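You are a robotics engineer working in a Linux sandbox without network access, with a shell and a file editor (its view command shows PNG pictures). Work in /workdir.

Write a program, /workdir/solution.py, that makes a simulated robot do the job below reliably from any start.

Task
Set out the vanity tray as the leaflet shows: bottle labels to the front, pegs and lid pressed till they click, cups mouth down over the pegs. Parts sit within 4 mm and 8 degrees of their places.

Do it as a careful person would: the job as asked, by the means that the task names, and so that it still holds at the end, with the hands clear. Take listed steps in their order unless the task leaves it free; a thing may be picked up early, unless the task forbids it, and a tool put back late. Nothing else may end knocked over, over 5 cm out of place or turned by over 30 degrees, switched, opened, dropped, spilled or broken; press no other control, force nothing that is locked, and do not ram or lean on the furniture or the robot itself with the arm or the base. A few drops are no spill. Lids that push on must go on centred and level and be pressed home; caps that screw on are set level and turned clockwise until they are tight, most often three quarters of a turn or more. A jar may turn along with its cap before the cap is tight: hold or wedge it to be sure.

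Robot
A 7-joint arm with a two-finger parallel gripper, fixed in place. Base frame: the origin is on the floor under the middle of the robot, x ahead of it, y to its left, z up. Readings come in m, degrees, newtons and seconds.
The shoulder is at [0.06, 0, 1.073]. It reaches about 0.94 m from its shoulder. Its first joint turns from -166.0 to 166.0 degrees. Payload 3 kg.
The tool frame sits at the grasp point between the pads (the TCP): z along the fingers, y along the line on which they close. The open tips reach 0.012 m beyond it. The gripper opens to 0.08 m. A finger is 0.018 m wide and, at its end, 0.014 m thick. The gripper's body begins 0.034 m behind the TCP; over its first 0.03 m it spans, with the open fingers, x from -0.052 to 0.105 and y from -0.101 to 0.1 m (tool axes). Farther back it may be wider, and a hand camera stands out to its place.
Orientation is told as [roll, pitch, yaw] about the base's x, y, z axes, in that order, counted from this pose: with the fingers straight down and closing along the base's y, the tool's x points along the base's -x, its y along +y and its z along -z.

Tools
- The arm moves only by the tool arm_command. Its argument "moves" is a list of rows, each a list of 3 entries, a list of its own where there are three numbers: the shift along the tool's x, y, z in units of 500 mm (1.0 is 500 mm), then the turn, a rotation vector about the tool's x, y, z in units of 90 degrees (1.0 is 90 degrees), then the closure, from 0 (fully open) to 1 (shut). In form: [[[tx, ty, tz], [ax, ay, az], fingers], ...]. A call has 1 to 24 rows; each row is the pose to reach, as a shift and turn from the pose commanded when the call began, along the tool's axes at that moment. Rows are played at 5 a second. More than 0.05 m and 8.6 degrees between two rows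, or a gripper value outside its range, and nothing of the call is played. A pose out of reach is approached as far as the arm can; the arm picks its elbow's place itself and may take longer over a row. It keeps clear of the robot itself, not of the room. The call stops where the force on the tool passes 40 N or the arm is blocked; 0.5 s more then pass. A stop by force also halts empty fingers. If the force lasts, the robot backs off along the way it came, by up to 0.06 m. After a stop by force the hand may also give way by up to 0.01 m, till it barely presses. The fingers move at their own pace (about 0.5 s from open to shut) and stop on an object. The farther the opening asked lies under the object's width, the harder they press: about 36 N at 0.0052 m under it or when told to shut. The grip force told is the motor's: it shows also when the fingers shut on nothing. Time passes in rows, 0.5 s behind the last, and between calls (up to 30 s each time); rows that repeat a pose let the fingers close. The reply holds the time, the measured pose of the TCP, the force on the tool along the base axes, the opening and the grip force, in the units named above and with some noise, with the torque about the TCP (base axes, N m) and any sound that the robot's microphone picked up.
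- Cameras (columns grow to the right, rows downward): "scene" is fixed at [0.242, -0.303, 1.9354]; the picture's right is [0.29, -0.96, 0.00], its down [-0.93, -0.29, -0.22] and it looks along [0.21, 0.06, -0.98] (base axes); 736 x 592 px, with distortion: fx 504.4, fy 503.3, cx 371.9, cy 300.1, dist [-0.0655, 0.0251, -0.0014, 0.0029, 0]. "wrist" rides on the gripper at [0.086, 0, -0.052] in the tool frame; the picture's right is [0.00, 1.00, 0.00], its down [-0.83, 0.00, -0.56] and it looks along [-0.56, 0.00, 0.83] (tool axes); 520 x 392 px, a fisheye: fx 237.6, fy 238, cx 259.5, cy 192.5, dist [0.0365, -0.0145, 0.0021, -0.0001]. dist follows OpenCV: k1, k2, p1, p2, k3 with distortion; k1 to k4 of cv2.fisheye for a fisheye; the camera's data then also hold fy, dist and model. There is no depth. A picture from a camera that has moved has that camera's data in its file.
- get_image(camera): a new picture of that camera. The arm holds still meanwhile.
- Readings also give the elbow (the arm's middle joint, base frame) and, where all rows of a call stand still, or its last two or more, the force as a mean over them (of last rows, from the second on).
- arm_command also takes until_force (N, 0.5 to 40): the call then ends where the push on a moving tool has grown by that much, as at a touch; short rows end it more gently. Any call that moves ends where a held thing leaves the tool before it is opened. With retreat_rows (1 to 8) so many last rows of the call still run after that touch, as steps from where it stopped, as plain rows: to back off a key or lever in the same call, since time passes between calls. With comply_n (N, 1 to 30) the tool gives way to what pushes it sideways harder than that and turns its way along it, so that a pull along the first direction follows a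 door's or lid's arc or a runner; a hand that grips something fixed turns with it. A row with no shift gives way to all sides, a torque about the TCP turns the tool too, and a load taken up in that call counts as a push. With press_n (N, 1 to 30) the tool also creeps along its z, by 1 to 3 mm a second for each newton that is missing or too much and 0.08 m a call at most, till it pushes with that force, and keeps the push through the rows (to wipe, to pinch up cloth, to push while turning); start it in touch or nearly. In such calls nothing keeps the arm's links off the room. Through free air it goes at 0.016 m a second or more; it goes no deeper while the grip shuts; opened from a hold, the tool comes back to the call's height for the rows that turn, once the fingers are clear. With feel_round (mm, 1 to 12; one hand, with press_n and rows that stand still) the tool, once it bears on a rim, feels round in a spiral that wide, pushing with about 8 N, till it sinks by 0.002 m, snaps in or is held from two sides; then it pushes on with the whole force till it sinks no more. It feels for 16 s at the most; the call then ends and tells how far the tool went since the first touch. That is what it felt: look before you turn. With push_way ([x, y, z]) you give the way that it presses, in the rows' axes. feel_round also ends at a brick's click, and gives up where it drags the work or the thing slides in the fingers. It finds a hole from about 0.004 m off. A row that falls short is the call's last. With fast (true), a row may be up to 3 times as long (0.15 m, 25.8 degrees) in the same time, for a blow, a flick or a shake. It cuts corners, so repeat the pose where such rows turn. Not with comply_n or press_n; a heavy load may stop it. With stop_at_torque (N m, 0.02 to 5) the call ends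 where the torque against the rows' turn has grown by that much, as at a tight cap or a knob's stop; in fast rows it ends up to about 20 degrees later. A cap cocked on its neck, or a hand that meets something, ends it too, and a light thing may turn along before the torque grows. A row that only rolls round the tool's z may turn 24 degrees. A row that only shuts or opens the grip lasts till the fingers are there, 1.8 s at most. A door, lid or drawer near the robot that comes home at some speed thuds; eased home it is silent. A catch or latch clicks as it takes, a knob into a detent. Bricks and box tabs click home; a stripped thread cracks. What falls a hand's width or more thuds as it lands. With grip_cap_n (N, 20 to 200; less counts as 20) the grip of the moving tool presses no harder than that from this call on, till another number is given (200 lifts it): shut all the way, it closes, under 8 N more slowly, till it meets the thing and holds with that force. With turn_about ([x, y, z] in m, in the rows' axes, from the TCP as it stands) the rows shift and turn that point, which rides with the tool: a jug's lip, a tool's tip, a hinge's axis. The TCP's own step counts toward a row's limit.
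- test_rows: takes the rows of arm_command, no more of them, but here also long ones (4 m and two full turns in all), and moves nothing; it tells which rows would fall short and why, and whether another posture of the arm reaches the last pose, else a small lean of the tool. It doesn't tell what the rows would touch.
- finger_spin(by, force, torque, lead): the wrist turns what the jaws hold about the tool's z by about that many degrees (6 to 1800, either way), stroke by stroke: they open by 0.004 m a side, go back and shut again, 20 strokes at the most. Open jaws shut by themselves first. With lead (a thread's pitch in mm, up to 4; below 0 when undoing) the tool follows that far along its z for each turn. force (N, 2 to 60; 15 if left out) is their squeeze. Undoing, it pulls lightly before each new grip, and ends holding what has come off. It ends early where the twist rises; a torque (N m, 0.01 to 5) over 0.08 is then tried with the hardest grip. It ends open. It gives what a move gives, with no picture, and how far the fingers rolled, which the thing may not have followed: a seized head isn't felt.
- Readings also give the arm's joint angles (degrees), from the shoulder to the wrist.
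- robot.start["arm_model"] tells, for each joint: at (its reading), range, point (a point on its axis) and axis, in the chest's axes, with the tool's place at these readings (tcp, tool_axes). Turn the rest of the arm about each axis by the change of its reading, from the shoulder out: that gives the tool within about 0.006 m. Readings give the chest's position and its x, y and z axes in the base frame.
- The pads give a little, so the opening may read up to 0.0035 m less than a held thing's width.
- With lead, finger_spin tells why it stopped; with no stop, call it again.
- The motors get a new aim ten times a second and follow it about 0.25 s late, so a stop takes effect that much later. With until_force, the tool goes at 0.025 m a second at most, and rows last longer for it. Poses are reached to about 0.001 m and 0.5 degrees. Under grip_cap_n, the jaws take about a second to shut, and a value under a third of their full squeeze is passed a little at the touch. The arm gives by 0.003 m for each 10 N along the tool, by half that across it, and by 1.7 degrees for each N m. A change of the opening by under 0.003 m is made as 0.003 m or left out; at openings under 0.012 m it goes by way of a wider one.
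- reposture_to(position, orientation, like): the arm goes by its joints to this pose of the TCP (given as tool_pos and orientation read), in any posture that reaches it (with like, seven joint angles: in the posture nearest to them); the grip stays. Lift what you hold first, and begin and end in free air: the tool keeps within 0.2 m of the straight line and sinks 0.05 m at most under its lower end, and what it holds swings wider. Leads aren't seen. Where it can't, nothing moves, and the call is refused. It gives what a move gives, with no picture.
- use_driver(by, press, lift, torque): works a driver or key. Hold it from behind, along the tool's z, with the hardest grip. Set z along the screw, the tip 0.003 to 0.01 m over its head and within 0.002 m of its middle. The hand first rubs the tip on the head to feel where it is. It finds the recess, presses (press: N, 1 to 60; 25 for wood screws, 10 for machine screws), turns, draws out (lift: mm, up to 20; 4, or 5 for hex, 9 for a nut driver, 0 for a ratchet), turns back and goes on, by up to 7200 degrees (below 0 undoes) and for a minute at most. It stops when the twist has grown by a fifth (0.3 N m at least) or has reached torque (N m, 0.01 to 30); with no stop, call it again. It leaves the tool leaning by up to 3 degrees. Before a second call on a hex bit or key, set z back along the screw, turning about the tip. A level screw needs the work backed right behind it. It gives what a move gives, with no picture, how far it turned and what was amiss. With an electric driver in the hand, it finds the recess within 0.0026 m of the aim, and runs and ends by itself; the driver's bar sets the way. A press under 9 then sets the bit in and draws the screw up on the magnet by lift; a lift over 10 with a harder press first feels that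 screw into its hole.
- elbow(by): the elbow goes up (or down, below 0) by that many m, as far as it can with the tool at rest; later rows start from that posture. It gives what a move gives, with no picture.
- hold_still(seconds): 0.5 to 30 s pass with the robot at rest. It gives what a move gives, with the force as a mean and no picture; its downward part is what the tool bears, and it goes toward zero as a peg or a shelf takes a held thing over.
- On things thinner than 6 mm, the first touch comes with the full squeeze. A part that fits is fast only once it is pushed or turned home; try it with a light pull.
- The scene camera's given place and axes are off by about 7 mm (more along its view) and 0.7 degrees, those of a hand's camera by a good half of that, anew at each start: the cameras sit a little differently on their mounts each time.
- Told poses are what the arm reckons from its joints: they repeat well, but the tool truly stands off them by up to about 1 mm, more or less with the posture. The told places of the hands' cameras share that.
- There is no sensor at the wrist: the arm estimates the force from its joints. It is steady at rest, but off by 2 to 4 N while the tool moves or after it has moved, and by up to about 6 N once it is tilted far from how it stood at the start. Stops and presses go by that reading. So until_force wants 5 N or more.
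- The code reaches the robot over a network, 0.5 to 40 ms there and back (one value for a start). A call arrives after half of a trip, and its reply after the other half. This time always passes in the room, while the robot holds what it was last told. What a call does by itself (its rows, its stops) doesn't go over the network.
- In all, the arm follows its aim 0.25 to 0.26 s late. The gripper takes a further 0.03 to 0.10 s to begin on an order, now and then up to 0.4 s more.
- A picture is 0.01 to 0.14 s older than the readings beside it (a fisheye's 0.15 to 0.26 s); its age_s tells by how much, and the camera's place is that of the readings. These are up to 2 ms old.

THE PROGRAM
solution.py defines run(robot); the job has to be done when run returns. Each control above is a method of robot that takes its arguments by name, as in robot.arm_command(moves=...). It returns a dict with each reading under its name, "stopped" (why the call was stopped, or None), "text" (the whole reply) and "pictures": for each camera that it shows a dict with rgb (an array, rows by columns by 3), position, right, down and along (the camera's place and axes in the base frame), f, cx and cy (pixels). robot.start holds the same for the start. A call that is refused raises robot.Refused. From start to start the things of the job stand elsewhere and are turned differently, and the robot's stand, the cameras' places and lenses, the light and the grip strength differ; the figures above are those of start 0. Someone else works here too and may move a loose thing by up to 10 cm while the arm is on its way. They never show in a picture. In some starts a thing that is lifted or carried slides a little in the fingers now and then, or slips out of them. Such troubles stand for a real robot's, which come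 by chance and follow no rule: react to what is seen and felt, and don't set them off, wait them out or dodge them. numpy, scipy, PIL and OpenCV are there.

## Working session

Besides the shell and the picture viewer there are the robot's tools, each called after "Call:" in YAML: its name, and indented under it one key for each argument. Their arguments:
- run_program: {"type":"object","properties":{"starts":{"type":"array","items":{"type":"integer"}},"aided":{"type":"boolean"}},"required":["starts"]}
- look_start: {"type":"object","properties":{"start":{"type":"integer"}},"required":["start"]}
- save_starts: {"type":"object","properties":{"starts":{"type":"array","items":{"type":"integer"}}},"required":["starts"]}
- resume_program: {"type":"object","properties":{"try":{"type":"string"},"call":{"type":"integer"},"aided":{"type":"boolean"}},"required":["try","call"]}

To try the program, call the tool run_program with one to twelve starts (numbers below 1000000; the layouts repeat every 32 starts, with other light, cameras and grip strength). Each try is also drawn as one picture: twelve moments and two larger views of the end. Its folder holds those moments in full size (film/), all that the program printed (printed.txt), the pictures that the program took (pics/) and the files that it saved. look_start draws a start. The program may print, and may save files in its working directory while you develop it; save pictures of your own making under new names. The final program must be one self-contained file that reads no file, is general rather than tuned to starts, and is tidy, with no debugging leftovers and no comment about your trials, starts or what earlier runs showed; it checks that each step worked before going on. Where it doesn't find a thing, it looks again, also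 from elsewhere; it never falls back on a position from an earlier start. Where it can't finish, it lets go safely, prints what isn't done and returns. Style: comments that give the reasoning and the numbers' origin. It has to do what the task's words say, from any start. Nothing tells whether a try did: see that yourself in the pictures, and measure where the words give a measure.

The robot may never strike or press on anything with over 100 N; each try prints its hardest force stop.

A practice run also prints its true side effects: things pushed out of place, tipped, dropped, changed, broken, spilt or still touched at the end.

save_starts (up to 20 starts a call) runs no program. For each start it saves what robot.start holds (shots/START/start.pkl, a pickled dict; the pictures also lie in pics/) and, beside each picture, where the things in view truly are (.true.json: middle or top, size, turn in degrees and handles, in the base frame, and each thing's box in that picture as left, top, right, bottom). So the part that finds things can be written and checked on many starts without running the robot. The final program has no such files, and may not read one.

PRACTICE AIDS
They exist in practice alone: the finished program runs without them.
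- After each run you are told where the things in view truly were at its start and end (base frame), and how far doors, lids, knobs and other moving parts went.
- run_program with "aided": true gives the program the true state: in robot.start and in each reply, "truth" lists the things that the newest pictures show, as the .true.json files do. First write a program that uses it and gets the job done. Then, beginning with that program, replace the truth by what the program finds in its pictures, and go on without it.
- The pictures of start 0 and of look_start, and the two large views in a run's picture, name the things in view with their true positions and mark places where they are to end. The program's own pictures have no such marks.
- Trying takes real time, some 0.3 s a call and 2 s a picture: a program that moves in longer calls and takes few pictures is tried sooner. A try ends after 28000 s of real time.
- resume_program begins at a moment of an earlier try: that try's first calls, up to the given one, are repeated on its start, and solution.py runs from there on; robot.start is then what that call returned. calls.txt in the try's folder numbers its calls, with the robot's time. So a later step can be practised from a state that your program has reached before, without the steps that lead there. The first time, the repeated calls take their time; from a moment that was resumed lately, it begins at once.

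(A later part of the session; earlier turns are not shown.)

```bash
cd /workdir && cat src/d_find.py
```

```text
# ----------------------------------------------------------------------------------------------
# Finding things
# ----------------------------------------------------------------------------------------------

GONE, FOUND, SURE = 0.12, 0.2, 0.28


def note(*words):
    print(*words)


def likeness(tints, colour):
    """From 0 to 1. Shade and gloss change brightness a lot, and strong colours more than pale ones."""
    spread = 0.075 + 0.1 * np.hypot(*colour[:2])
    return np.exp(-0.5 * (((tints - np.float32(colour)) / np.float32([spread, spread, 0.55])) ** 2).sum(-1))


def colour_match(thing, T, views, others=()):
    """How well the pictures show the thing's colour, were it at T."""
    core = transform(T, np.reshape(thing.kind.core, (-1, 3)) * MM)
    match = [likeness(view.tint(view.sample(view.project(core[view.clear(core, others)])[0])), thing.colour)
             for view in views] if len(core) else [[1.0]]
    match = np.concatenate(match)
    return match.mean() if len(match) else 0.0


class Search:
    """Seeks upright things on a patch of the counter.

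    The pictures are laid on level planes. On the plane at the height of a thing's top, that top
    shows in its true form and in the same place in all of them, while everything else blurs."""

    def __init__(self, views, frame, size, cell, others=()):
        self.views, self.frame, self.cell, self.others = views, frame, cell, list(others)
        x, y = (np.arange(-side / 2, side / 2, cell) for side in size)
        self.grid = np.stack(np.meshgrid(x, y, 0.0), -1)[:, :, 0].astype(np.float32)
        self.planes = {}

    def plane(self, height):
        """At this height (mm): the edges, as doubled directions, and the tints."""
        if height not in self.planes:
            points = transform(self.frame, self.grid + height * MM * UP)
            total = np.full(points.shape[:2], 0.3, np.float32)
            edges, tints = np.zeros(total.shape, np.complex64), np.zeros(points.shape, np.float32)
            for view in self.views:
                sparse = points[1::3, 1::3]
                clear = view.clear(sparse.reshape(-1, 3), self.others).reshape(sparse.shape[:2])
                if not clear.any():
                    continue
                distance = np.linalg.norm(sparse - view.eye, axis=2)
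                # A picture counts by the pixels that it spends on the place.
                weight = clear * (view.eye[2] - sparse[..., 2]).clip(0) / distance ** 3
                weight = cv2.resize(weight.astype(np.float32), points.shape[1::-1])
                blur = 0.35 * self.cell * view.focal[0] / max(distance[clear].min(), 0.1)
                image = cv2.GaussianBlur(view.rgb, (0, 0), max(blur, 0.6))
                laid = view.sample(view.project(points)[0], image)
                slope = (cv2.Sobel(laid, -1, 1, 0) + 1j * cv2.Sobel(laid, -1, 0, 1)) / 8
                doubled = (slope ** 2).mean(2)
                edges += weight * doubled / (np.abs(doubled) + 5.0)     # 5: the grain's level
                tints += weight[..., None] * view.tint(laid)
                total += weight
            self.planes[height] = edges / total, tints / total[..., None]
        return self.planes[height]

    def candidates(self, thing, count, foot=0, turn=None):
        """The likeliest poses of the thing, best first: foot so high (mm), turned by up to turn."""
        kind, shape = thing.kind, thing.kind.shape
        crown = np.flatnonzero(~shape.hides(0.4 * UP, shape.points, -0.4 * MM)
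                               & (np.abs(shape.tangents[:, 2]) < 0.1))
        crown = crown[::len(crown) // 90 + 1]
        points, tangents = shape.points[crown], shape.tangents[crown]
        core = np.reshape(kind.core, (-1, 3)) * MM
        size = np.linalg.norm(points[:, :2], axis=1).max()
        turn = turn or kind.period * DEG / 2
        yaws = np.arange(-turn, turn, 1.5 * self.cell / size) if turn else [0.0]
        pad = int(size / self.cell) + 3
        rows, columns = self.grid.shape[:2]

        def padded(image):
            return np.pad(cv2.GaussianBlur(image.astype(np.float32), (0, 0), 0.7), pad)

        def window(image, point):
            column, row = np.rint(point[:2] / self.cell).astype(int) + pad
            return image[row:row + rows, column:column + columns]

        def levels(samples):
            return [3 * round((z / MM + foot) / 3) for z in samples[:, 2]]

        edge_levels, core_levels = levels(points), levels(core)
        edges = {z: (padded(self.plane(z)[0].real), padded(self.plane(z)[0].imag))
                 for z in set(edge_levels)}
        colours = {z: padded(likeness(self.plane(z)[1], thing.colour) ** 0.5) for z in set(core_levels)}
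        best, best_yaw = np.full((rows, columns), -1.0, np.float32), np.zeros((rows, columns))
        for yaw in yaws:
            axes = rotation(yaw * UP).T
            score = np.zeros((rows, columns), np.float32)
            for point, (x, y, _), z in zip(points @ axes, tangents @ axes, edge_levels):
                for image, factor in zip(edges[z], (y * y - x * x, -2 * x * y)):
                    cv2.scaleAdd(window(image, point), factor / len(points), score, score)
            if len(core):
                score *= sum(window(colours[z], point)
                             for point, z in zip(core @ axes, core_levels)) / len(core)
            best_yaw[score > best] = yaw
            best = np.maximum(best, score)
        peaks = np.argwhere((best == cv2.dilate(best, np.ones((7, 7), np.uint8))) & (best > 0.01))
        peaks = sorted(map(tuple, peaks), key=lambda at: -best[at])[:count]
        return [self.frame @ upright(*self.grid[at][:2], foot * MM, best_yaw[at]) for at in peaks]


ROUND_ABOUT = np.arange(0, 360, 2) * DEG


def label_misfit(bottle, T, view, others=(), fine=False):
    """For each turn of the label from the -y of T: how badly that would explain the picture.

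    The wall is unrolled and compared with pale paper that reaches 62 degrees to either side. Its
    lines of centred print are finer marks, and the only ones on the white bottle."""
    normals = np.stack([np.sin(ROUND_ABOUT), -np.cos(ROUND_ABOUT), 0 * ROUND_ABOUT], 1)
    heights = np.arange(21.0, 57.0, 0.5)
    wall = transform(T, (13.9 * normals[:, None] + heights[:, None] * UP) * MM)
    sight = view.eye - wall[:, len(heights) // 2]
    facing = (unit(sight) * (normals @ T[:3, :3].T)).sum(1)
    clear = view.clear(wall[:, 4::8].reshape(-1, 3), others).reshape(len(wall), -1).all(1)
    # A column counts by the square of the pixels that a degree of it takes up.
    weight = clear * (facing > (0.4 if fine else 0.25)) * (0.1 * facing / np.linalg.norm(sight, axis=1)) ** 2
    tints = view.tint(view.sample(view.project(wall)[0]))

    def compare(seen, half_width):
        apart = np.abs(wrap(ROUND_ABOUT[:, None] - ROUND_ABOUT)) / DEG
        return (np.clip((half_width - apart) / 6 + 0.5, 0, 1) - seen.clip(0, 1)) ** 2 @ weight

    if bottle.colour != WHITE and not fine:
        own = np.array(bottle.colour[:2])
        return 3 * compare(1.6 - 2 * np.median(tints[..., :2], 1) @ own / (own @ own), 62)
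    # Print is darker than the blank paper over and under it, whatever the shading.
    ink = cv2.morphologyEx(cv2.GaussianBlur(tints[..., 2], (0, 0), 1.5), cv2.MORPH_BLACKHAT, np.ones((1, 19)))
    misfit = 0
    # The middle line is the name, which only on the white bottle is as wide as given here.
    for height, half_width in [(50, 35), (27.5, 24)] + [(37.5, 47)] * (not fine):
        line = grey_closing(ink[:, np.abs(heights - height) < 2.6].max(1), 5, mode="wrap")
        misfit = misfit + compare((line - 0.02) / 0.06, half_width)
    return misfit


def caught(kind, place):
    """The poses in which a part can come to rest at its place without being properly in."""
    if kind is SIGN:        # it tips till it lies against the side of its slot
        return [place.pose @ stepped([0, np.sign(lean) * 0.85 * MM, 0, lean * DEG, 0, 0]) for lean in (-10, 10)]
    half = kind.shape.corners()[:, :2].max(0)
    if half.min() < 15 * MM or not 0 < place.depth < 12 * MM:
        return []           # a slim part would fall either in or over
    poses = []
    for way in np.array([(1, 0, 0), (-1, 0, 0), (0, 1, 0), (0, -1, 0)]):    # the side that is up on the rim
        reach = half @ np.abs(way[:2])
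        tipped = pose(-reach * way, rotation(np.cross(way, UP) * np.arcsin(place.depth / (2 * reach))))
        poses.append(place.pose @ tipped @ pose((reach + 2.5 * MM) * way))
    return poses


def least(misfit):
    """The index of the best turn. Where several fit alike, as on a side not yet seen, the middle one."""
    return (gaussian_filter1d(misfit, 1, mode="wrap") + 0.02 * gaussian_filter1d(misfit, 20, mode="wrap")).argmin()


def face_label(bottle, views, others=()):
    """Adds these pictures to what is known of the label, and turns the bottle's pose to match."""
    misfit = bottle.label + sum(label_misfit(bottle, bottle.pose, view, others) for view in views)
    bottle.label = np.roll(misfit, -least(misfit))
    bottle.pose = bottle.pose @ upright(0, 0, 0, ROUND_ABOUT[least(misfit)])


class World:
    """What is known of where things are."""

    def __init__(self):
        self.things = make_things()
        self.tray = self.things["tray"]
        self.counter = COUNTER
        self.extent = None      # the part of the counter on which things were found
        self.carried = None

    def standing(self, *but):
        return [thing for thing in self.things.values()
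                if thing.pose is not None and thing is not self.carried and thing not in but]

    def obstacles(self, *but):
        return [(thing.kind.shape, thing.pose) for thing in self.standing(*but)]

    def terrain(self, *but):
        return Terrain(self.obstacles(*but), self.counter)

    def put(self, thing, T):
        """Sets a thing's pose, and with it those of all that stands in it."""
        for other in self.things.values():
            if other.host is thing and other.pose is not None and thing.pose is not None:
                self.put(other, T @ inverse(thing.pose) @ other.pose)
        thing.pose = T

    def seats(self, thing):
        host, *place = thing.seat
        return [Place(upright(*np.array(place) * MM, turn * DEG), self.things[host], thing.depth * MM)
                for turn in thing.turns]

    def in_seat(self, thing):
        """Whether the thing is where it belongs, by somewhat less than the task allows."""
        middle = thing.kind.shape.corners().mean(0)
        return any(np.linalg.norm(transform(thing.pose, middle) - transform(seat.pose, middle)) < 3.8 * MM
                   and (lean_of(thing.pose) if len(thing.turns) > 2 else gap(thing.pose, seat.pose)[1]) < 7 * DEG
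                   for seat in self.seats(thing))

    def refine(self, thing, T, views, doubt=3 * MM):
        """Fits a resting thing that is within about doubt of T: its pose and a rating from 0 to 1."""
        kind, others = thing.kind, self.obstacles(thing)
        corners = transform(T, kind.shape.corners())
        middle = (corners.min(0) + corners.max(0)) / 2
        views = sorted((view for view in views if view.project(corners)[1].any()),
                       key=lambda view: np.linalg.norm(view.eye - middle))[:7]
        if not views:
            return T, 0.0
        reach = np.clip(1.5 * doubt * views[0].focal[0] / np.linalg.norm(views[0].eye - middle), 3, 14)
        size = np.linalg.norm(corners[:, :2] - middle[:2], axis=1).max()
        turn = doubt / size if kind.period or lean_of(T) > 10 * DEG else 0
        if kind is SIGN and lean_of(T) < 20 * DEG:
            turn = 0.2 * DEG    # its slot tells its turn better than its own edges do
        # What can't stand by itself leans on its holder, in which it has play.
        lean = 0 if kind.stands and lean_of(T) < 2 * DEG else 1.5 * DEG
        T, fit = fit_pose(kind.shape, T, views, [doubt, doubt, 0.5 * MM, lean, lean, turn],
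                          np.rint(np.geomspace(reach, 2, 4)), others)
        return T, fit.support * colour_match(thing, T, views, others) * min(fit.count / 30, 1)

    def realign(self, host, views):
        """Measures anew, from close by, what a part is about to be set into."""
        start, doubt = host.pose, 1.5 * MM
        if host.seated:     # what it holds may hide it, but it has little play in its pocket
            self.realign(host.host, views)
            start, doubt = min((seat.pose for seat in self.seats(host)), key=lambda T: gap(T, host.pose)[1]), 0.7 * MM
        T, rating = self.refine(host, start, views, doubt)
        note(f"  host {rating:.2f}", host.name, 1000 * (T[:3, 3] - start[:3, 3]))
        self.put(host, T)

    def vacant(self, thing, T):
        """Whether no other thing is known to be where this one would be."""
        inner = transform(T, thing.kind.shape.corners().mean(0)[None])
        kin = [other for other in self.things.values() if thing in (other, other.host) or other is thing.host]
        return not any(shape.hides(transform(inverse(at), inner + MM), transform(inverse(at), inner), 0)[0]
                       for shape, at in self.obstacles(*kin))

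    def best(self, thing, guesses, views, doubt=3 * MM):
        rated = [self.refine(thing, T, views, doubt) for T in guesses]
        return max(rated, key=lambda pair: pair[1], default=(None, 0.0))

    def missing(self, things, view):
        """Those of these things whose places the picture shows well, but not them."""
        gone = []
        for thing in things:
            others = self.obstacles(thing)
            core = transform(thing.pose, np.reshape(thing.kind.core, (-1, 3)) * MM)
            if (len(core) and np.linalg.norm(core.mean(0) - view.eye) < 0.33 and view.clear(core, others).mean() > 0.7
                    and len(view.visible_edges(thing.kind.shape, thing.pose, others)[0]) >= 30):
                rating = self.refine(thing, thing.pose, [view])[1]
                if rating < 0.25: note(f"   review {thing.name} {rating:.2f} at {np.linalg.norm(core.mean(0) - view.eye):.2f}", _n())
                if rating < GONE:
                    gone.append(thing)
        return gone

    def relocate(self, thing, views):
        """Seeks a thing within 13 cm of where it was; tells whether it was found."""
        size = np.linalg.norm(thing.kind.shape.corners()[:, :2], axis=1).max()
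        search = Search(views, upright(*thing.pose[:2, 3], self.counter), (0.28 + 2 * size,) * 2,
                        np.clip(size / 25, 2 * MM, 5 * MM), self.obstacles(thing))
        guesses = [thing.pose] + [T for T in search.candidates(thing, 8) if self.vacant(thing, T)]
        T, rating = self.best(thing, guesses, views, max(3 * MM, size / 40))
        note(f"   relocate {thing.name} {rating:.2f}", T is not None and (T[:3, 3] - thing.pose[:3, 3]) * 1000)
        if rating < SURE:
            return False
        if gap(T, thing.pose)[0] > 4 * MM:
            thing.host, thing.seated, thing.label = None, False, 0
        elif thing.kind is BOTTLE:
            T = pose(T[:3, 3], thing.pose[:3, :3])
        self.put(thing, T)
        if thing.kind is BOTTLE and not thing.seated:
            face_label(thing, views, self.obstacles(thing))
        return True

    def take_stock(self, views):
        """Finds all things that have no pose yet."""
        def settle(thing, guesses, doubt=3 * MM):
            T, rating = self.best(thing, [T for T in guesses if self.vacant(thing, T)], views, doubt)
            if rating < 0.3: note("found", thing.name, round(rating, 2))
            if rating > FOUND:
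                thing.pose = T

        leaflet = self.things["leaflet"]
        if leaflet.pose is None:    # it stands behind the tray, facing the front
            search = Search(views, self.tray.pose @ pose((0.1, 0.25, 0)), (1.0, 0.4), 5 * MM, self.obstacles())
            settle(leaflet, search.candidates(leaflet, 3, turn=35 * DEG), 8 * MM)
        # White things show faintly on the white counter, so they are sought once the rest is masked.
        for white in (False, True):
            search = Search(views, self.tray.pose @ pose((0, 0.03, 0)), (1.36, 0.66), 2.5 * MM, self.obstacles())
            for thing in self.things.values():
                if thing.pose is None and thing is not leaflet and (thing.colour == WHITE) == white:
                    if thing.home and self.things[thing.home[0]].pose is not None:
                        holder, x, z = thing.home
                        settle(thing, [self.things[holder].pose @ pose((x * MM, 0, z * MM))], (0.2 if thing.kind is SIGN else 2) * MM)
                        thing.host = None if thing.pose is None else self.things[holder]
                    if thing.pose is None:
                        settle(thing, search.candidates(thing, 10 if white else 4))
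                    if thing.kind is BOTTLE and thing.pose is not None:
                        face_label(thing, views, self.obstacles(thing))
```

```bash
cd /workdir && cat src/e_arm.py
```

```text
# ----------------------------------------------------------------------------------------------
# The arm
# ----------------------------------------------------------------------------------------------

FINGERS_DOWN = np.diag([-1.0, 1.0, -1.0])   # the tool's axes at orientation [0, 0, 0]
FULL_OPENING = 0.08
# The open pads' black faces on the camera's side, as measured: the middle of their tips, and their span.
PAD_TIPS, PAD_SPAN = np.array([9, 0, 8.35]) * MM, 97.4 * MM
STRETCHED = 27 * DEG    # joint 4 where upper arm and forearm are in line
SWIVEL = 0.25           # the elbow's readiness to swing aside, which it must near a straight wrist


class Trouble(Exception):
    """A step did not go as planned; whoever asked for it looks again and tries anew."""


def tool_axes(yaw, tilt=0.0, roll=0.0):
    """Fingers down, then tilted so that the hand leans to its camera's side, then turned by yaw."""
    return Rotation.from_euler("xyz", [roll, -tilt, yaw]).as_matrix() @ FINGERS_DOWN


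def tool_angles(T):
    roll, pitch, yaw = Rotation.from_matrix(T[:3, :3] @ FINGERS_DOWN).as_euler("xyz")
    return np.array([yaw, -pitch, roll])


def finger_shape(opening):
    """Both fingers in the tool frame: pads with straight backs, on links that slant outwards."""
    shape, half = Shape(), opening / MM / 2
    for side in (-1, 1):
        def section(inner, outer, z, width=18.0):
            return rectangle(width, outer - inner, z, y=side * (half + (inner + outer) / 2))
        shape.solid(section(0, 14, 12), section(0, 15, -7))
        shape.solid(section(0, 15, -7), section(12, 26, -22, 21))
        shape.solid(section(12, 26, -22, 21), section(12, 26, -34, 21))
    return shape


def hand_shape(spare=0.0):
    """The hand without its fingers in the tool frame, larger by spare (mm) on all sides."""
    def section(x0, x1, width, z):
        return rectangle(x1 - x0 + 2 * spare, width + 2 * spare, z + spare, x=(x0 + x1) / 2)
    shape = Shape()
    shape.solid(section(-21, 21, 204, -34), section(-32, 32, 204, -100))    # body
    shape.solid(section(-52, 0, 36, -45), section(-52, 0, 36, -100))        # box on its back
    shape.solid(section(66, 108, 36, -38), section(66, 108, 36, -90))       # camera
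    shape.solid(section(20, 80, 24, -62), section(20, 80, 24, -100))        # its bracket
    shape.solid(section(-45, 45, 200, -100), section(-45, 45, 200, -150))   # flange, grip, cable
    return shape.solid(circle(46 + spare, -150, sides=12), circle(46 + spare, -290, sides=12))


# What of the hand its own camera sees: the underside of the body.
PALM = Shape().solid(rectangle(46, 204, -34), rectangle(50, 204, -60))


def place_by_pads(views):
    """The camera's place in the tool frame, from how the wide open pads look to it."""
    def end_of_black(start, way):
        line = (start + np.outer(np.arange(0, 12, 0.05), way)) * MM
        grey = np.median([view.sample(view.project(transform(view.tool, line))[0]).mean(1) for view in views], 0)
        return line[gaussian_filter1d(grey, 8, order=1).argmax()]

    left, right = (end_of_black((9, 43 * side, 0), (0, side, 0))[1] for side in (-1, 1))
    tip = np.mean([end_of_black((9, 45 * side, 3), (0, 0, 1))[2] for side in (-1, 1)])
    eye = transform(inverse(views[0].tool), views[0].eye)
    return PAD_TIPS + (eye - (PAD_TIPS[0], (left + right) / 2, tip)) * PAD_SPAN / (right - left)


class Chain:
    """The arm's kinematics, for many poses at once, with the elbow up (joint 3 near zero)."""

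    def __init__(self, start):
        model, chest = start["arm_model"], np.array(start["chest position"])
        self.at = np.radians(model["at"])
        self.low, self.high = np.radians(model["range"]).T
        self.points = np.array(model["point"]) + chest
        self.axes = unit(np.array(model["axis"], float))
        self.tool = pose(np.array(model["tcp"]) + chest, np.array(model["tool_axes"]).T)
        self.shoulder = self.points[1]

    def forward(self, joints):
        """Tool positions and axes, and a point on each joint's axis with its direction."""
        R, t = np.tile(np.eye(3), (len(joints), 1, 1)), np.zeros((len(joints), 3))
        points, axes = [], []
        for point, axis, angle in zip(self.points, self.axes, (joints - self.at).T):
            points.append(R @ point + t)
            axes.append(R @ axis)
            R = R @ Rotation.from_rotvec(np.outer(angle, axis)).as_matrix()
            t = points[-1] - R @ point
        return R @ self.tool[:3, 3] + t, R @ self.tool[:3, :3], np.stack(points, 1), np.stack(axes, 1)

    def polar(self, positions):
        x, y = (positions[..., i] - self.shoulder[i] for i in (0, 1))
        return np.arctan2(y, x), np.hypot(x, y)

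    def solve(self, tools):
        """Joint angles for these tool poses, and which of them are reached with room to spare."""
        bearing = self.polar(tools[:, :3, 3])[0]
        joints = np.tile(np.radians([0, 20, 0, 110, 0, 50, 0.0]), (len(tools), 1))
        joints[:, 0] = bearing
        joints[:, 6] = bearing - np.arctan2(-tools[:, 0, 1], tools[:, 1, 1])
        miss, busy = np.zeros(len(tools)), np.arange(len(tools))
        for _ in range(40):
            position, R, points, axes = self.forward(joints[busy])
            turn = Rotation.from_matrix(tools[busy, :3, :3] @ R.transpose(0, 2, 1)).as_rotvec()
            error = np.hstack([tools[busy, :3, 3] - position, 0.3 * turn])
            miss[busy] = np.linalg.norm(error, axis=1)
            J = np.concatenate([np.cross(axes, position[:, None] - points), 0.3 * axes], 2)
            J[:, 2] *= SWIVEL
            damped = J.transpose(0, 2, 1) @ J + (2e-5 + 0.01 * miss[busy, None, None]) * np.eye(6)
            step = (J @ np.linalg.solve(damped, error[..., None]))[..., 0]
            step[:, 2] *= SWIVEL
            joints[busy] += step / np.maximum(1, np.abs(step).max(1) / 0.4)[:, None]
            joints[busy, 3] = joints[busy, 3].clip(STRETCHED + 3 * DEG, None)
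            busy = busy[miss[busy] > 0.3 * MM]
            if not len(busy):
                break
        middle = (self.low + self.high) / 2
        joints = middle + wrap(joints - middle)
        room = np.minimum(joints - self.low, self.high - joints)
        return joints, (miss < 0.5 * MM) & (room.min(1) > 4 * DEG) & (room[:, 6] > 10 * DEG)

    def wrist_points(self, joints):
        """Points on the underside of the wrist housing and the forearm, taken as a row of balls."""
        _, _, points, axes = self.forward(joints)
        ball = np.vstack([circle(np.cos(a), -np.sin(a), sides=n)
                          for a, n in ((0, 12), (0.6, 10), (1.1, 6), (np.pi / 2, 1))])
        # How far back along the forearm, how far to its side, and the radius (m).
        balls = [(0, -0.01, 0.054), (0, 0.04, 0.056), (0, 0.085, 0.056), (0.06, 0.09, 0.045),
                 (0.13, 0.07, 0.045), (0.2, 0.02, 0.06), (0.27, 0, 0.062)]
        return np.concatenate([(points[:, 5] - back * axes[:, 4] + side * axes[:, 5])[:, None]
                               + radius * ball for back, side, radius in balls], 1)


class Arm:
    """Moves the tool through poses given in the base frame, and takes the hand's pictures."""

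    def __init__(self, robot):
        self.robot = robot
        self.chain = Chain(robot.start)
        self.state = robot.start
        self.opening = self.width       # what the fingers are asked for with the next rows
        self.clicked = False
        told = robot.start["pictures"]["wrist"]
        axes = Rotation.from_matrix(np.transpose([told["right"], told["down"], told["along"]]))
        self.mount = inverse(self.tool) @ pose(told["position"], axes.as_matrix())

    @property
    def tool(self):
        roll, pitch, yaw = np.radians(self.state["orientation"])
        return pose(self.state["tool_pos"], tool_axes(yaw, -pitch, roll))

    @property
    def joints(self):
        return np.radians(self.state["joint angles"])

    @property
    def width(self):
        return self.state["width"]

    @property
    def alarmed(self):
        """Whether the last call ended because the fingers felt nothing between them any more."""
        return "left the tool" in (self.state["stopped"] or "")

    def look(self):
        # The camera's told pose and the tool's disagree by a millimetre or two. It is the tool
        # that has to get somewhere, so the camera's pose is reckoned from the tool's.
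        picture = self.robot.get_image(camera="wrist")["pictures"]["wrist"]
        return View(picture, self.tool, self.mount, self.width)

    def command(self, rows, **options):
        self.state = self.robot.arm_command(
            moves=[[list(map(float, row[:3] / 0.5)), list(map(float, row[3:] / (90 * DEG))),
                    float(np.clip(1 - self.opening / FULL_OPENING, 0, 1))] for row in rows], **options)
        self.clicked |= any(sound in str(self.state.get("heard")) for sound in ("snap", "click"))

    def follow(self, poses, stride=0.045, **options):
        """Goes straight from pose to pose; tells whether it got to the last one unstopped."""
        path, last = [], self.tool
        for T in poses:
            distance, angle = gap(last, T)
            count = int(max(distance / stride, angle / (8.1 * DEG))) + 1
            turn = Rotation.from_matrix(last[:3, :3].T @ T[:3, :3]).as_rotvec()
            path += [pose(last[:3, 3] + share * (T[:3, 3] - last[:3, 3]),
                          last[:3, :3] @ rotation(share * turn))
                     for share in np.arange(1, count + 1) / count]
            last = T
        path.append(last)   # a still row, so that the next picture, which is old, shows no motion
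        for first in range(0, len(path), 24):
            # Rows count from the commanded pose. Counting them from the measured one instead
            # also takes out what the last move fell short by.
            steps = [inverse(self.tool) @ T for T in path[first:first + 24]]
            self.command([np.append(T[:3, 3], Rotation.from_matrix(T[:3, :3]).as_rotvec())
                          for T in steps], **options)
            distance, angle = gap(self.tool, path[first:first + 24][-1])
            if self.state["stopped"] or distance > 8 * MM or angle > 3 * DEG:
                return False
        return True

    def set_opening(self, opening, **options):
        self.opening = opening
        self.command([np.zeros(6)] * 2, **options)

    def rest(self, seconds):
        self.state = self.robot.hold_still(seconds=seconds)

    def drifted(self):
        """The posture that the plans assume here, if the arm has drifted far from it."""
        joints, reached = self.chain.solve(self.tool[None])
        return joints[0] if reached[0] and np.abs(joints[0] - self.joints).max() > 20 * DEG else None

    def raise_elbow(self):
        """Mends the posture with the tool at rest."""
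        if abs(self.joints[2]) > 15 * DEG and self.drifted() is not None:
            try:
                self.state = self.robot.elbow(by=0.3)
            except self.robot.Refused:
                pass    # it is as high as it gets

    def tidy_posture(self):
        """Mends the posture by way of the joints, which takes free air all round."""
        joints = self.drifted()
        if joints is not None:
            try:
                self.state = self.robot.reposture_to(
                    position=self.state["tool_pos"], orientation=self.state["orientation"],
                    like=np.degrees(joints).tolist())
            except self.robot.Refused:
                pass    # the posture that it has reaches this pose as well
```

```bash
cd /workdir && cat src/f_plan.py
```

```text
# ----------------------------------------------------------------------------------------------
# Keeping clear of things
# ----------------------------------------------------------------------------------------------

HAND_SKIN = hand_shape(spare=3).skin(9 * MM)
FINGER_SKIN = finger_shape(2 * MM).skin(4 * MM)


def gripper_skin(opening):
    spread = np.sign(FINGER_SKIN) * [0, opening / 2 - MM, 0]
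    return np.vstack([HAND_SKIN, FINGER_SKIN + spread])


class Terrain:
    """The height of whatever stands on the counter. The hand only ever goes up and down between
    things, so a pose is free, with the whole way down to it, if the hand stays over this surface."""

    CELL = 2 * MM
    ORIGIN = np.array([-0.4, -1.2])
    MARGINS = (2, 4, 8, 14, 24)     # mm to the side

    def __init__(self, things, floor):
        self.height = np.full((900, 1200), floor, np.float32)
        for shape, T in things:
            corners = transform(T, shape.corners())
            (i0, j0), (i1, j1) = self.cells(corners.min(0) - 2 * MM), self.cells(corners.max(0) + 4 * MM)
            i, j = np.mgrid[i0:i1, j0:j1]
            top = corners[:, 2].max() + 0.01
            sky = np.stack([i * self.CELL + self.ORIGIN[0], j * self.CELL + self.ORIGIN[1],
                            np.full(i.shape, top)], -1).reshape(-1, 3)
            drop = shape.entry(transform(inverse(T), sky), transform(inverse(T), sky - UP), 0.5 * MM)
            self.height[i0:i1, j0:j1] = np.maximum(self.height[i0:i1, j0:j1], top - drop.reshape(i.shape))
        self.widened = {}

    def cells(self, points):
        index = np.rint((points[..., :2] - self.ORIGIN) / self.CELL).astype(int)
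        return index[..., 0].clip(0, 899), index[..., 1].clip(0, 1199)

    def headroom(self, points, margin):
        """For each set of points: how far it is above everything within margin (mm) of it."""
        if margin not in self.widened:
            disc = cv2.getStructuringElement(cv2.MORPH_ELLIPSE, (margin + 1, margin + 1))
            self.widened[margin] = cv2.dilate(self.height, disc)
        return (points[..., 2] - self.widened[margin][self.cells(points)]).min(-1)

    def margin(self, points):
        """For each set of points: the widest of the margins (mm) that it keeps, or 0."""
        kept, free = np.zeros(len(points)), np.arange(len(points))
        for margin in self.MARGINS:
            free = free[self.headroom(points[free], margin) > 0.5 * MM]
            kept[free] = margin
        return kept


def carried(tools, points):
    """Points of the tool frame, for each of many tool poses."""
    return points @ tools[:, :3, :3].transpose(0, 2, 1) + tools[:, None, :3, 3]


def plan_route(chain, terrain, start, joints, goal, skin, lowest=0.0):
    """Tool poses from start to goal that keep the skin points over everything, or None.

    The tool swings round the shoulder, so that the first joint does most of the work. Where that
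    is out of reach, it is first drawn in to where the arm is most nimble, and turned there."""
    end_joints, reached = chain.solve(goal[None])
    if not reached[0]:
        return None
    a, b = (np.array([*chain.polar(T[:3, 3]), T[2, 3], *tool_angles(T)]) for T in (start, goal))
    # Of the two ways round, take the one that the last joint's range allows.
    turn = (b[0] - a[0]) - (end_joints[0, 6] - joints[6])
    b[3] = a[3] + turn + wrap(b[3] - a[3] - turn)
    for radius in (None, 0.62, 0.5, 0.7):
        stations = [a, b]
        if radius:
            stations[1:1] = [np.array([s[0], radius, *s[2:]]) for s in (a, b)]
        course = [a]
        for p, q in zip(stations, stations[1:]):
            length = np.hypot((q[0] - p[0]) * max(p[1], q[1]), q[1] - p[1])
            rows = int(max(length / 0.043, np.linalg.norm(q[3:] - p[3:]) / (7.8 * DEG))) + 1
            course += list(np.linspace(p, q, 3 * rows + 1)[1:])     # three checks to a row
        tools = np.array([pose([chain.shoulder[0] + r * np.cos(bearing),
                                chain.shoulder[1] + r * np.sin(bearing), z], tool_axes(*angles))
                          for bearing, r, z, *angles in course])
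        short = 0.025 - terrain.headroom(carried(tools, skin), 24)
        for _ in range(3):
            need = np.maximum(tools[:, 2, 3] + short, max(min(a[2], b[2]), lowest))
            need[[0, -1]] = np.maximum(need[[0, -1]], [a[2], b[2]])
            need = cv2.dilate(need[None], np.ones((1, 7)))[0]
            # Up once and down once, and no higher than it takes.
            tools[:, 2, 3] = np.minimum(np.maximum.accumulate(need),
                                        np.maximum.accumulate(need[::-1])[::-1])
            way, reached = chain.solve(tools)
            short = np.maximum(0.01 - terrain.headroom(chain.wrist_points(way), 14), 0)
            if short.max() < MM:
                break
        if reached[3:].all() and short.max() < MM and np.abs(np.diff(way[3:, 6])).max(initial=0) < 1:
            # The arm lags behind its rows; it waits a row at either corner, so as not to cut it.
            return [tools[0], *tools[::3], tools[-1], goal]
    return None


# ----------------------------------------------------------------------------------------------
# Choosing grips
# ----------------------------------------------------------------------------------------------

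@dataclass(eq=False)
class Grip:
    tool: np.ndarray    # in the part's frame
    hold: Hold
    cost: float

    @property
    def opening(self):
        return (self.hold.width + 2 * self.hold.spare) * MM


@cache
def grips_of(kind):
    grips = []
    for hold in kind.holds:
        for tilt in np.radians(hold.tilts):
            # The tips end 12 mm beyond the TCP and are 18 mm wide.
            z = hold.tips + 12 * np.cos(tilt) + 9 * abs(np.sin(tilt))
            for off in {0, -hold.slack, hold.slack}:
                grips += [Grip(upright(hold.x * MM, 0, z * MM, yaw * DEG) @ pose((off * MM, 0, 0), tool_axes(0, tilt)),
                               hold, hold.cost + abs(tilt / (18 * DEG)) ** 1.5 + 2 * bool(off))
                          for yaw in hold.yaws]
    return grips


@dataclass
class Move:
    """One carry: into the part's seat, or else aside."""
    cost: float
    thing: Thing = None
    grip: Grip = None
    place: Place = None


NO_MOVE = Move(np.inf)


class Planner:
    """Weighs the ways in which one part can be taken and set down. A cost of 1 is about as bad as
    a hand tilted by 18 degrees or passing within 8 mm of something."""

    CROWDING = {24: 0, 14: 0.3, 8: 1, 4: 2.5, 2: 6, 0: np.inf}  # the cost of each margin (mm)

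    def __init__(self, chain, world, thing, ignore=()):
        self.chain, self.world, self.thing = chain, world, thing
        self.terrain = world.terrain(thing, *ignore)
        self.grips = [grip for grip in grips_of(thing.kind) if grip not in thing.failed]
        self.seats = [seat.pose for seat in world.seats(thing)]

    def costs(self, grips, poses):
        """How awkward each grip is with the part at each pose; inf where it can't be done."""
        costs = np.full((len(grips), len(poses)), np.inf)
        tools = (np.array(poses) @ np.reshape([grip.tool for grip in grips], (-1, 1, 4, 4))).reshape(-1, 4, 4)
        openings = np.repeat([grip.opening for grip in grips], len(poses))
        for opening in set(openings):
            # Round parts bring the hand to the same pose in many ways.
            index = np.flatnonzero(openings == opening)
            _, first, same = np.unique(tools[index].round(4) + 0.0, axis=0,
                                       return_index=True, return_inverse=True)
            batches = np.array_split(tools[index[first]], len(first) // 200 + 1)
            costs.flat[index] = np.concatenate([self.tool_costs(b, opening) for b in batches])[same.ravel()]
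        return costs

    def tool_costs(self, tools, opening):
        margins = self.terrain.margin(carried(tools, gripper_skin(opening)))
        costs = np.array([self.CROWDING[margin] for margin in margins], float)
        free = np.flatnonzero(np.isfinite(costs))
        if len(free):
            joints, reached = self.chain.solve(tools[free])
            wrist = self.chain.wrist_points(joints)
            costs[free[~reached | (self.terrain.headroom(wrist, 8) < 4 * MM)]] = np.inf
            # Corrections need room in the joints: mind a nearly stretched or tightly folded elbow.
            elbow = joints[:, 3] / DEG
            costs[free] += (np.maximum(0, 52 - elbow) / 9) ** 2 + np.maximum(0, elbow - 150) / 4
        return costs

    def own_costs(self, T):
        """Each grip's own cost; inf if with the part at T the hand would meet the part itself."""
        itself = Terrain([(self.thing.kind.shape, T)], 0)
        return np.array([grip.cost if itself.headroom(transform(T @ grip.tool, gripper_skin(grip.opening)), 2) > 0
                         else np.inf for grip in self.grips])

    @cached_property
    def taking(self):
        return self.costs(self.grips, [self.thing.pose])[:, 0] + self.own_costs(self.thing.pose)

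    @cached_property
    def seating(self):
        costs = np.full((len(self.grips), len(self.seats)), np.inf)
        final = np.flatnonzero([grip.hold.final for grip in self.grips])
        costs[final] = self.costs([self.grips[i] for i in final], self.seats)
        return costs

    def load(self, grip):
        """The skin of the hand with the part in it."""
        part = transform(inverse(grip.tool), self.thing.kind.shape.skin(7 * MM))
        return np.vstack([gripper_skin(grip.opening), part])

    def cheapest(self, costs, grips, goals):
        """Of a table of costs by grip and goal, the least one for which there is a way, too."""
        for i, j in np.stack(np.unravel_index(costs.argsort(None, kind="stable")[:12], costs.shape), 1):
            start, goal = self.thing.pose @ grips[i].tool, goals[j] @ grips[i].tool
            if np.isfinite(costs[i, j]) and plan_route(self.chain, self.terrain, start, self.chain.solve(start[None])[0][0],
                                                       goal, self.load(grips[i])):
                return costs[i, j], grips[i], j
        return np.inf, None, 0

    def direct(self):
        cost, grip, j = self.cheapest(self.taking[:, None] + self.seating, self.grips, self.seats)
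        return Move(cost, self.thing, grip, self.world.seats(self.thing)[j])

    def aside(self, places):
        """To one of these places, turned so that the part can be seated from there."""
        if not self.thing.kind.stands or not len(places):
            return NO_MOVE
        spots = [upright(*place, self.world.counter, yaw) for place in places for yaw in np.arange(12) * 30 * DEG]
        onward = self.seating.min(1) + self.own_costs(spots[0])
        first, second = self.taking.argsort()[:8], onward.argsort()[:8]
        # If the seat is hemmed in for now, any turn will do.
        later = np.minimum((self.costs([self.grips[i] for i in second], spots) + onward[second, None]).min(0), 20)
        grips = [self.grips[i] for i in first]
        cost, grip, j = self.cheapest(self.taking[first, None] + self.costs(grips, spots) + later, grips, spots)
        return Move(cost, self.thing, grip, Place(spots[j]))

    def free_places(self, shun=()):
        """Roomy places within easy reach, where the counter is sure to be: amid the things as found."""
        size = np.linalg.norm(self.thing.kind.shape.corners()[:, :2], axis=1).max()
        places = np.mgrid[-0.2:1:0.015, -1:1:0.015].reshape(2, -1).T
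        places = places[self.world.extent.find_simplex(places) >= 0]
        low, tall = (cv2.distanceTransform((self.terrain.height < self.world.counter + height).astype(np.uint8),
                                           cv2.DIST_L2, 3)[self.terrain.cells(places)] * Terrain.CELL
                     for height in (2 * MM, 40 * MM))
        merit = np.minimum(tall, 0.12) - 0.5 * np.maximum(np.abs(self.chain.polar(places)[1] - 0.57) - 0.1, 0)
        for point in shun:
            merit -= np.maximum(0.22 - np.linalg.norm(places - point[:2], axis=1), 0)
        merit[low < size + 12 * MM] = -np.inf
        chosen = []
        while len(chosen) < 4 and np.isfinite(merit.max()):
            chosen.append(places[merit.argmax()])
            merit[np.linalg.norm(places - chosen[-1], axis=1) < 0.09] = -np.inf
        return chosen

    def ease(self):
        return self.taking.min() + self.seating.min()


def next_move(chain, world, thing):
    """The next carry on the way to having this part seated: straight there if that is easy enough,
    else to a place where it can be taken anew, or else of another part that is in the way."""
    planner = Planner(chain, world, thing)
    move = planner.direct()
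    if move.cost < 8:
        return move
    if np.isfinite(planner.ease()):
        aside = planner.aside(planner.free_places())
        move = aside if aside.cost + 4 < move.cost else move
    if move.cost < 14:
        return move
    ends = [thing.pose[:3, 3], planner.seats[0][:3, 3]]
    loose = [other for other in world.things.values() if other is not thing and other.seat
             and other.pose is not None and not other.seated and other.kind.stands]
    # Imagine all loose parts gone, then put back those that do no harm, the farthest first.
    loose.sort(key=lambda other: -np.linalg.norm(other.pose[:3, 3] - ends, axis=1).min())
    limit = Planner(chain, world, thing, loose).ease() + 3
    for other in list(loose) if planner.ease() > limit else []:
        rest = [each for each in loose if each is not other]
        if Planner(chain, world, thing, rest).ease() <= limit:
            loose = rest
    for other in reversed(loose) if planner.ease() > limit else []:
        clearing = Planner(chain, world, other)
        cleared = clearing.aside(clearing.free_places(shun=ends))
        if np.isfinite(cleared.cost):
            return cleared
    return move
```

```bash
cd /workdir && sed -n 1,270p src/g_job.py
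```

```text
# ----------------------------------------------------------------------------------------------
# The job
# ----------------------------------------------------------------------------------------------

@dataclass
class Load:
    """The part in the fingers."""
    thing: Thing
    grip: Grip
    pose: np.ndarray    # in the tool frame
    width: float        # the opening that was read once it was gripped
    origin: Place
    taken_at: np.ndarray

    def skin(self):
        return transform(self.pose, self.thing.kind.shape.skin(7 * MM))

    def as_seen(self, step):
        """Its pose in the tool frame after a shift and a turn, and wider between the pads by a share."""
        squash = (self.width / MM + 1) / self.grip.hold.width if self.thing.kind.dent else 1
        return stepped(step) @ np.diag([1, squash + step[6], 1, 1]) @ self.pose

    def fit(self, views, others, reaches, sink=0.0, turn=0.0, slack=1.0):
        """Fits it to pictures, starting so far sunk and turned in the fingers: (support, pose)."""
        kind = self.thing.kind
        start = np.array([*(-sink * views[0].tool[2, :3]), 0, turn, 0, 0])
        # The pads give a little. What is held by one end droops, and what came out of a holder may
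        # have leant in it. Rounded edges make it look narrower, which must not pass for distance.
        sigma = [0.8 * MM * slack, 0.4 * MM, 0.6 * MM * slack, (1 if self.grip.hold.x else 0.3) * DEG,
                 (0.4 if kind.stands else 0.8) * DEG * slack, 0.3 * DEG,
                 (2 if kind.dent else 0.5) * MM / np.ptp(self.skin()[:, 1])]
        fit = fit_edges(kind.shape, lambda step: [(view, view.camera, view.tool @ self.as_seen(start + step))
                                                  for view in views], sigma, reaches, others)
        return fit.support, stepped(start + fit.step) @ self.pose

    def fit_slid(self, views, others, turns=(0,)):
        """The best fit among the ways in which it can have slid between the pads."""
        return max((self.fit(views, others, (4, 3, 2, 2), sink * MM, turn * DEG, slack=3)
                    for sink in range(0, 24, 4) for turn in turns), key=lambda fit: fit[0])


class Job:
    def __init__(self, robot):
        self.arm = Arm(robot)
        self.world = World()
        self.load = None
        self.astray = []        # things that are not where they were thought to be
        self.cleared = []       # things that only seemed so, for the way the hand looked at them

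    # Getting about ---------------------------------------------------------------------------

    def check_load(self, look=False):
        """Raises trouble if the fingers have lost their load."""
        arm, load = self.arm, self.load
        if load is None:
            return
        if load.thing.kind.dent:    # so light a grip hardly shows in the readings
            there = not (look or arm.alarmed) or load.fit_slid([arm.look()], self.world.obstacles())[0] > 0.35
        else:
            there = arm.width > 0.6 * load.width and arm.state["gripper_force"] > 5
        if not there:
            # It has fallen to the counter, or on to what stands there, somewhere under the hand.
            T = arm.tool @ load.pose
            self.world.put(load.thing, upright(*T[:2, 3], self.world.counter, yaw_of(T)))
            self.load = self.world.carried = None
            self.astray.append(load.thing)
            raise Trouble(f"the {load.thing.name} slipped out of the fingers")

    def move(self, poses, **options):
        arm = self.arm
        for _ in range(3):
            arrived = arm.follow(poses, **options)
            self.check_load()
            if arrived:
                return
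            if arm.state["stopped"] and not arm.alarmed:
                break
            poses = poses[np.argmin([gap(arm.tool, T)[0] for T in poses]):]
        raise Trouble(f"the arm did not get there ({arm.state['stopped'] or 'out of reach'})")

    def route(self, goal):
        """A way to the goal. A load is carried low, so as not to fall far. The empty hand goes high
        if it can, over things that someone may have moved meanwhile."""
        arm, terrain = self.arm, self.world.terrain()
        skin = gripper_skin(max(arm.width, arm.opening))
        if self.load:
            return plan_route(arm.chain, terrain, arm.tool, arm.joints, goal, np.vstack([skin, self.load.skin()]))
        return (plan_route(arm.chain, terrain, arm.tool, arm.joints, goal, skin, goal[2, 3])
                or plan_route(arm.chain, terrain, arm.tool, arm.joints, goal, skin))

    def travel(self, goal):
        route = self.route(goal)
        if route is None:
            raise Trouble("there is no way to get there")
        self.move(route)

    def fly(self, position, yaw, tilt):
        """Takes a picture from high over everything; yaw counts from the bearing."""
        arm = self.arm
        bearing, radius = arm.chain.polar(np.array(position))
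        for radius in np.clip(radius, 0.40, 0.74) + np.array([0, -0.05, 0.05, -0.1, 0.1, -0.16]):
            place = arm.chain.shoulder[:2] + radius * np.array([np.cos(bearing), np.sin(bearing)])
            route = self.route(pose([*place, position[2]], tool_axes(bearing + yaw * DEG, tilt * DEG)))
            if route:
                arm.follow(route)
                arm.tidy_posture()
                break
        return arm.look()

    def lower(self, poses, force=6):
        """Goes gently through these poses till it touches; tells how far it stopped short."""
        arm = self.arm
        for _ in range(5):
            before = arm.tool
            arrived = arm.follow(poses, stride=4 * MM, until_force=force)
            self.check_load()
            # The force reading jumps by some newtons as the arm sets off, so a stop is a touch
            # only if a second try gets no farther.
            if arrived or gap(before, arm.tool)[0] < 0.8 * MM:
                break
            poses = poses[-1:]
        return arm.tool[2, 3] - poses[-1][2, 3]

    # Surveying -------------------------------------------------------------------------------

    def find_tray(self):
        self.arm.follow([shifted(self.arm.tool, (1.12 - self.arm.tool[2, 3]) * UP)])
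        tray = self.world.tray
        for bearing in np.radians([20, -20, 55, -55, 0]):
            out = np.array([np.cos(bearing), np.sin(bearing)])
            view = self.fly((*(self.arm.chain.shoulder[:2] + 0.52 * out), 1.14), 0, -10)
            search = Search([view], upright(*0.5 * out, COUNTER, bearing), (1.0, 1.2), 5 * MM)
            for T in search.candidates(tray, 3):
                T, fit = fit_pose(TRAY.shape, T, [view], [0.01, 0.01, 0.01, 0.01, 0.01, 0.05], (5, 3, 2))
                if fit.support > 0.6 and fit.count > 250:
                    tray.pose = upright(*T[:2, 3], COUNTER, yaw_of(T))
                    return view
        raise Trouble("the tray is nowhere to be seen")

    def calibrate(self, views, doubt):
        """Finds how the hand camera really sits, and the tray, from pictures taken all round it.
        The camera is turned about the pads, and shifted by about doubt at most."""
        def placing(step):
            mount = pose(PAD_TIPS) @ stepped(step) @ pose(-PAD_TIPS) @ self.arm.mount
            return [(view, view.tool @ mount, nudged(start, step[6:])) for view in views]

        start = self.world.tray.pose
        sigma = [doubt] * 3 + [0.5 * DEG] * 3 + [0.01, 0.01, 2 * MM, 0, 0, 2 * DEG]     # the tray lies flat
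        fit = fit_edges(TRAY.shape, placing, sigma, (12, 9, 6, 4, 3, 2, 2))
        for view, camera, tray in placing(fit.step):
            view.camera = camera
        self.arm.mount = inverse(view.tool) @ camera
        self.world.tray.pose, self.world.counter = tray, tray[2, 3]
        note("calibrated", round(fit.support, 3), 1000 * (place_by_pads(views) - self.arm.mount[:3, 3]))

    def sweep(self, turn=0, height=0.34):
        """Pictures of the counter all round the tray."""
        stations = [(0.44, 0, 175, -22), (0.22, 0.02, 175, -22), (-0.2, 0.1, 175, -22), (-0.42, 0.08, 175, -22),
                    (-0.44, -0.12, 0, -15), (-0.22, -0.16, 0, -15), (0.2, -0.16, 0, -15), (0.44, -0.14, 0, -15)]
        return [self.fly(transform(self.world.tray.pose, (x, y, height)), yaw + turn, tilt)
                for x, y, yaw, tilt in stations]

    def survey(self):
        world = self.world
        views = [self.find_tray()]
        over = transform(world.tray.pose, (0, -0.04, 0.29))
        views += [self.fly(over, yaw, tilt) for yaw, tilt in ((-85, 0), (0, 18), (0, -25), (90, 0), (175, 0))]
        self.calibrate(views, 5 * MM)
        # From afar a shift of the camera looks much like a turn; the pads, close by, tell them apart.
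        self.arm.mount[:3, 3] = place_by_pads(views)
        self.calibrate(views, 0)
        views += self.sweep()
        world.take_stock(views)
        if len(world.standing()) < len(world.things):
            world.take_stock(views + self.sweep(turn=-80, height=0.31))
        world.extent = Delaunay([thing.pose[:2, 3] for thing in world.standing()])

    def seek(self, thing):
        """Looks for a thing that is not where it was: near there from several sides, then all over."""
        world, views = self.world, []
        for yaw in (0, 180, 90, -90) if thing.pose is not None else ():
            views.append(self.fly((*thing.pose[:2, 3], world.counter + 0.29), yaw, -22))
            if len(views) > 1 and world.relocate(thing, views):
                return True
        last, thing.pose, thing.label, thing.host = thing.pose, None, 0, None
        world.take_stock(views + self.sweep(turn=-40, height=0.31))
        if thing.pose is None:
            thing.pose = last   # whatever is there now stays an obstacle
            return False
        return True

    # Taking ----------------------------------------------------------------------------------

    def over(self, thing, tool, room=0.018):
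        """The tool raised till all of the hand is so far over the thing's top."""
        top = transform(thing.pose, thing.kind.shape.corners())[:, 2].max()
        lowest = transform(tool, gripper_skin(self.arm.opening))[:, 2].min()
        return shifted(tool, max(top + room - lowest, 0.02) * UP)

    def approach(self, move):
        """Comes down over the part; tells whether all is still as the move was planned for."""
        thing, world, arm, planned = move.thing, self.world, self.arm, move.thing.pose
        arm.opening = move.grip.opening
        hover = self.over(thing, planned @ move.grip.tool)
        high = shifted(hover, max(world.counter + 0.24 - hover[2, 3], 0.03) * UP)
        views = []
        if self.route(high):
            self.travel(high)
            arm.raise_elbow()
            views.append(arm.look())
            loose = [other for other in world.standing(*self.cleared) if not other.seated]
            self.astray += world.missing(loose, views[0])
            if self.astray:
                return False
        self.travel(hover)
        views.append(arm.look())
        doubt = 3 * MM
        if thing.kind is SIGN and thing.host:   # edge on it shows little; its slot tells more
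            T, rating = world.refine(thing.host, thing.host.pose, views)
            note(f"  holder {rating:.2f}", 1000 * (T[:3, 3] - thing.host.pose[:3, 3]))
            if rating > FOUND:
                world.put(thing.host, T)
                doubt = 0.2 * MM
        T, rating = world.refine(thing, thing.pose, views, doubt)
        note(f"  hover {rating:.2f}", 1000 * (T[:3, 3] - planned[:3, 3]), round(wrap(yaw_of(T) - yaw_of(planned)) / DEG, 1))
        if len(thing.kind.alike) > 1:
            turned = [T @ upright(0, 0, 0, turn * DEG) for turn in thing.kind.alike]
            counts = [sum(view.confirms(thing.kind.shape, each, world.obstacles(thing)) for view in views)
                      for each in turned]
            note(f"  alike {counts[0]:.0f} {max(counts):.0f} {np.median(counts):.0f}", thing.kind.alike[np.argmax(counts)])
            if max(counts) > counts[0] + 8:
                T, rating = world.refine(thing, turned[np.argmax(counts)], views)
        if rating < FOUND:
            self.astray.append(thing)
            return False
        world.put(thing, T)
        if thing.kind is BOTTLE:
            face_label(thing, views, world.obstacles(thing))
        distance, angle = gap(planned, thing.pose)
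        return distance < 4 * MM and angle < 9 * DEG

    def take(self, move):
        thing, arm, grip, kind = move.thing, self.arm, move.grip, move.thing.kind
        tool = thing.pose @ grip.tool
        self.move([shifted(tool, (arm.tool[2, 3] - tool[2, 3]) * UP)])
        if self.lower([tool], force=8) > 3 * MM:
            raise Trouble("the hand met something on its way down")
        if kind.dent:
            # The fingers overshoot on a soft wall and come back; the wall takes a second to follow.
            for _ in range(2):
                arm.set_opening((grip.hold.width - kind.dent) * MM)
                arm.rest(1)
        else:
            arm.set_opening(0, grip_cap_n=kind.squeeze)
            # The pads give, and so the opening reads up to 3.5 mm under the width.
            if not max(grip.hold.width - 5, 1) < arm.width / MM < grip.hold.width + 3:
                raise Trouble(f"the fingers did not close on the {thing.name}")
        origin = Place(thing.pose) if thing.host is None else Place(inverse(thing.host.pose) @ thing.pose, thing.host, 0.03)
        # The pads have centred and squared it. Along them it is off by what the hand was off.
        miss = inverse(arm.tool) @ tool
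        held = stepped([miss[0, 3], 0, miss[2, 3], 0, miss[0, 2], 0]) @ inverse(grip.tool)
        self.load = load = Load(thing, grip, held, arm.width, origin, arm.tool)
        self.world.carried, thing.host, thing.seated = thing, None, False
        # A wide search would take one face of the thin sign for the other.
        before = load.pose
        support, load.pose = load.fit([arm.look()], self.world.obstacles(), (2, 2, 2) if kind is SIGN else (4, 3, 2, 2))
        note(f"  closed w{arm.width * 1000:.1f} f{arm.state['gripper_force']} s{support:.2f}", 1000 * (load.pose - before)[:3, 3])
```

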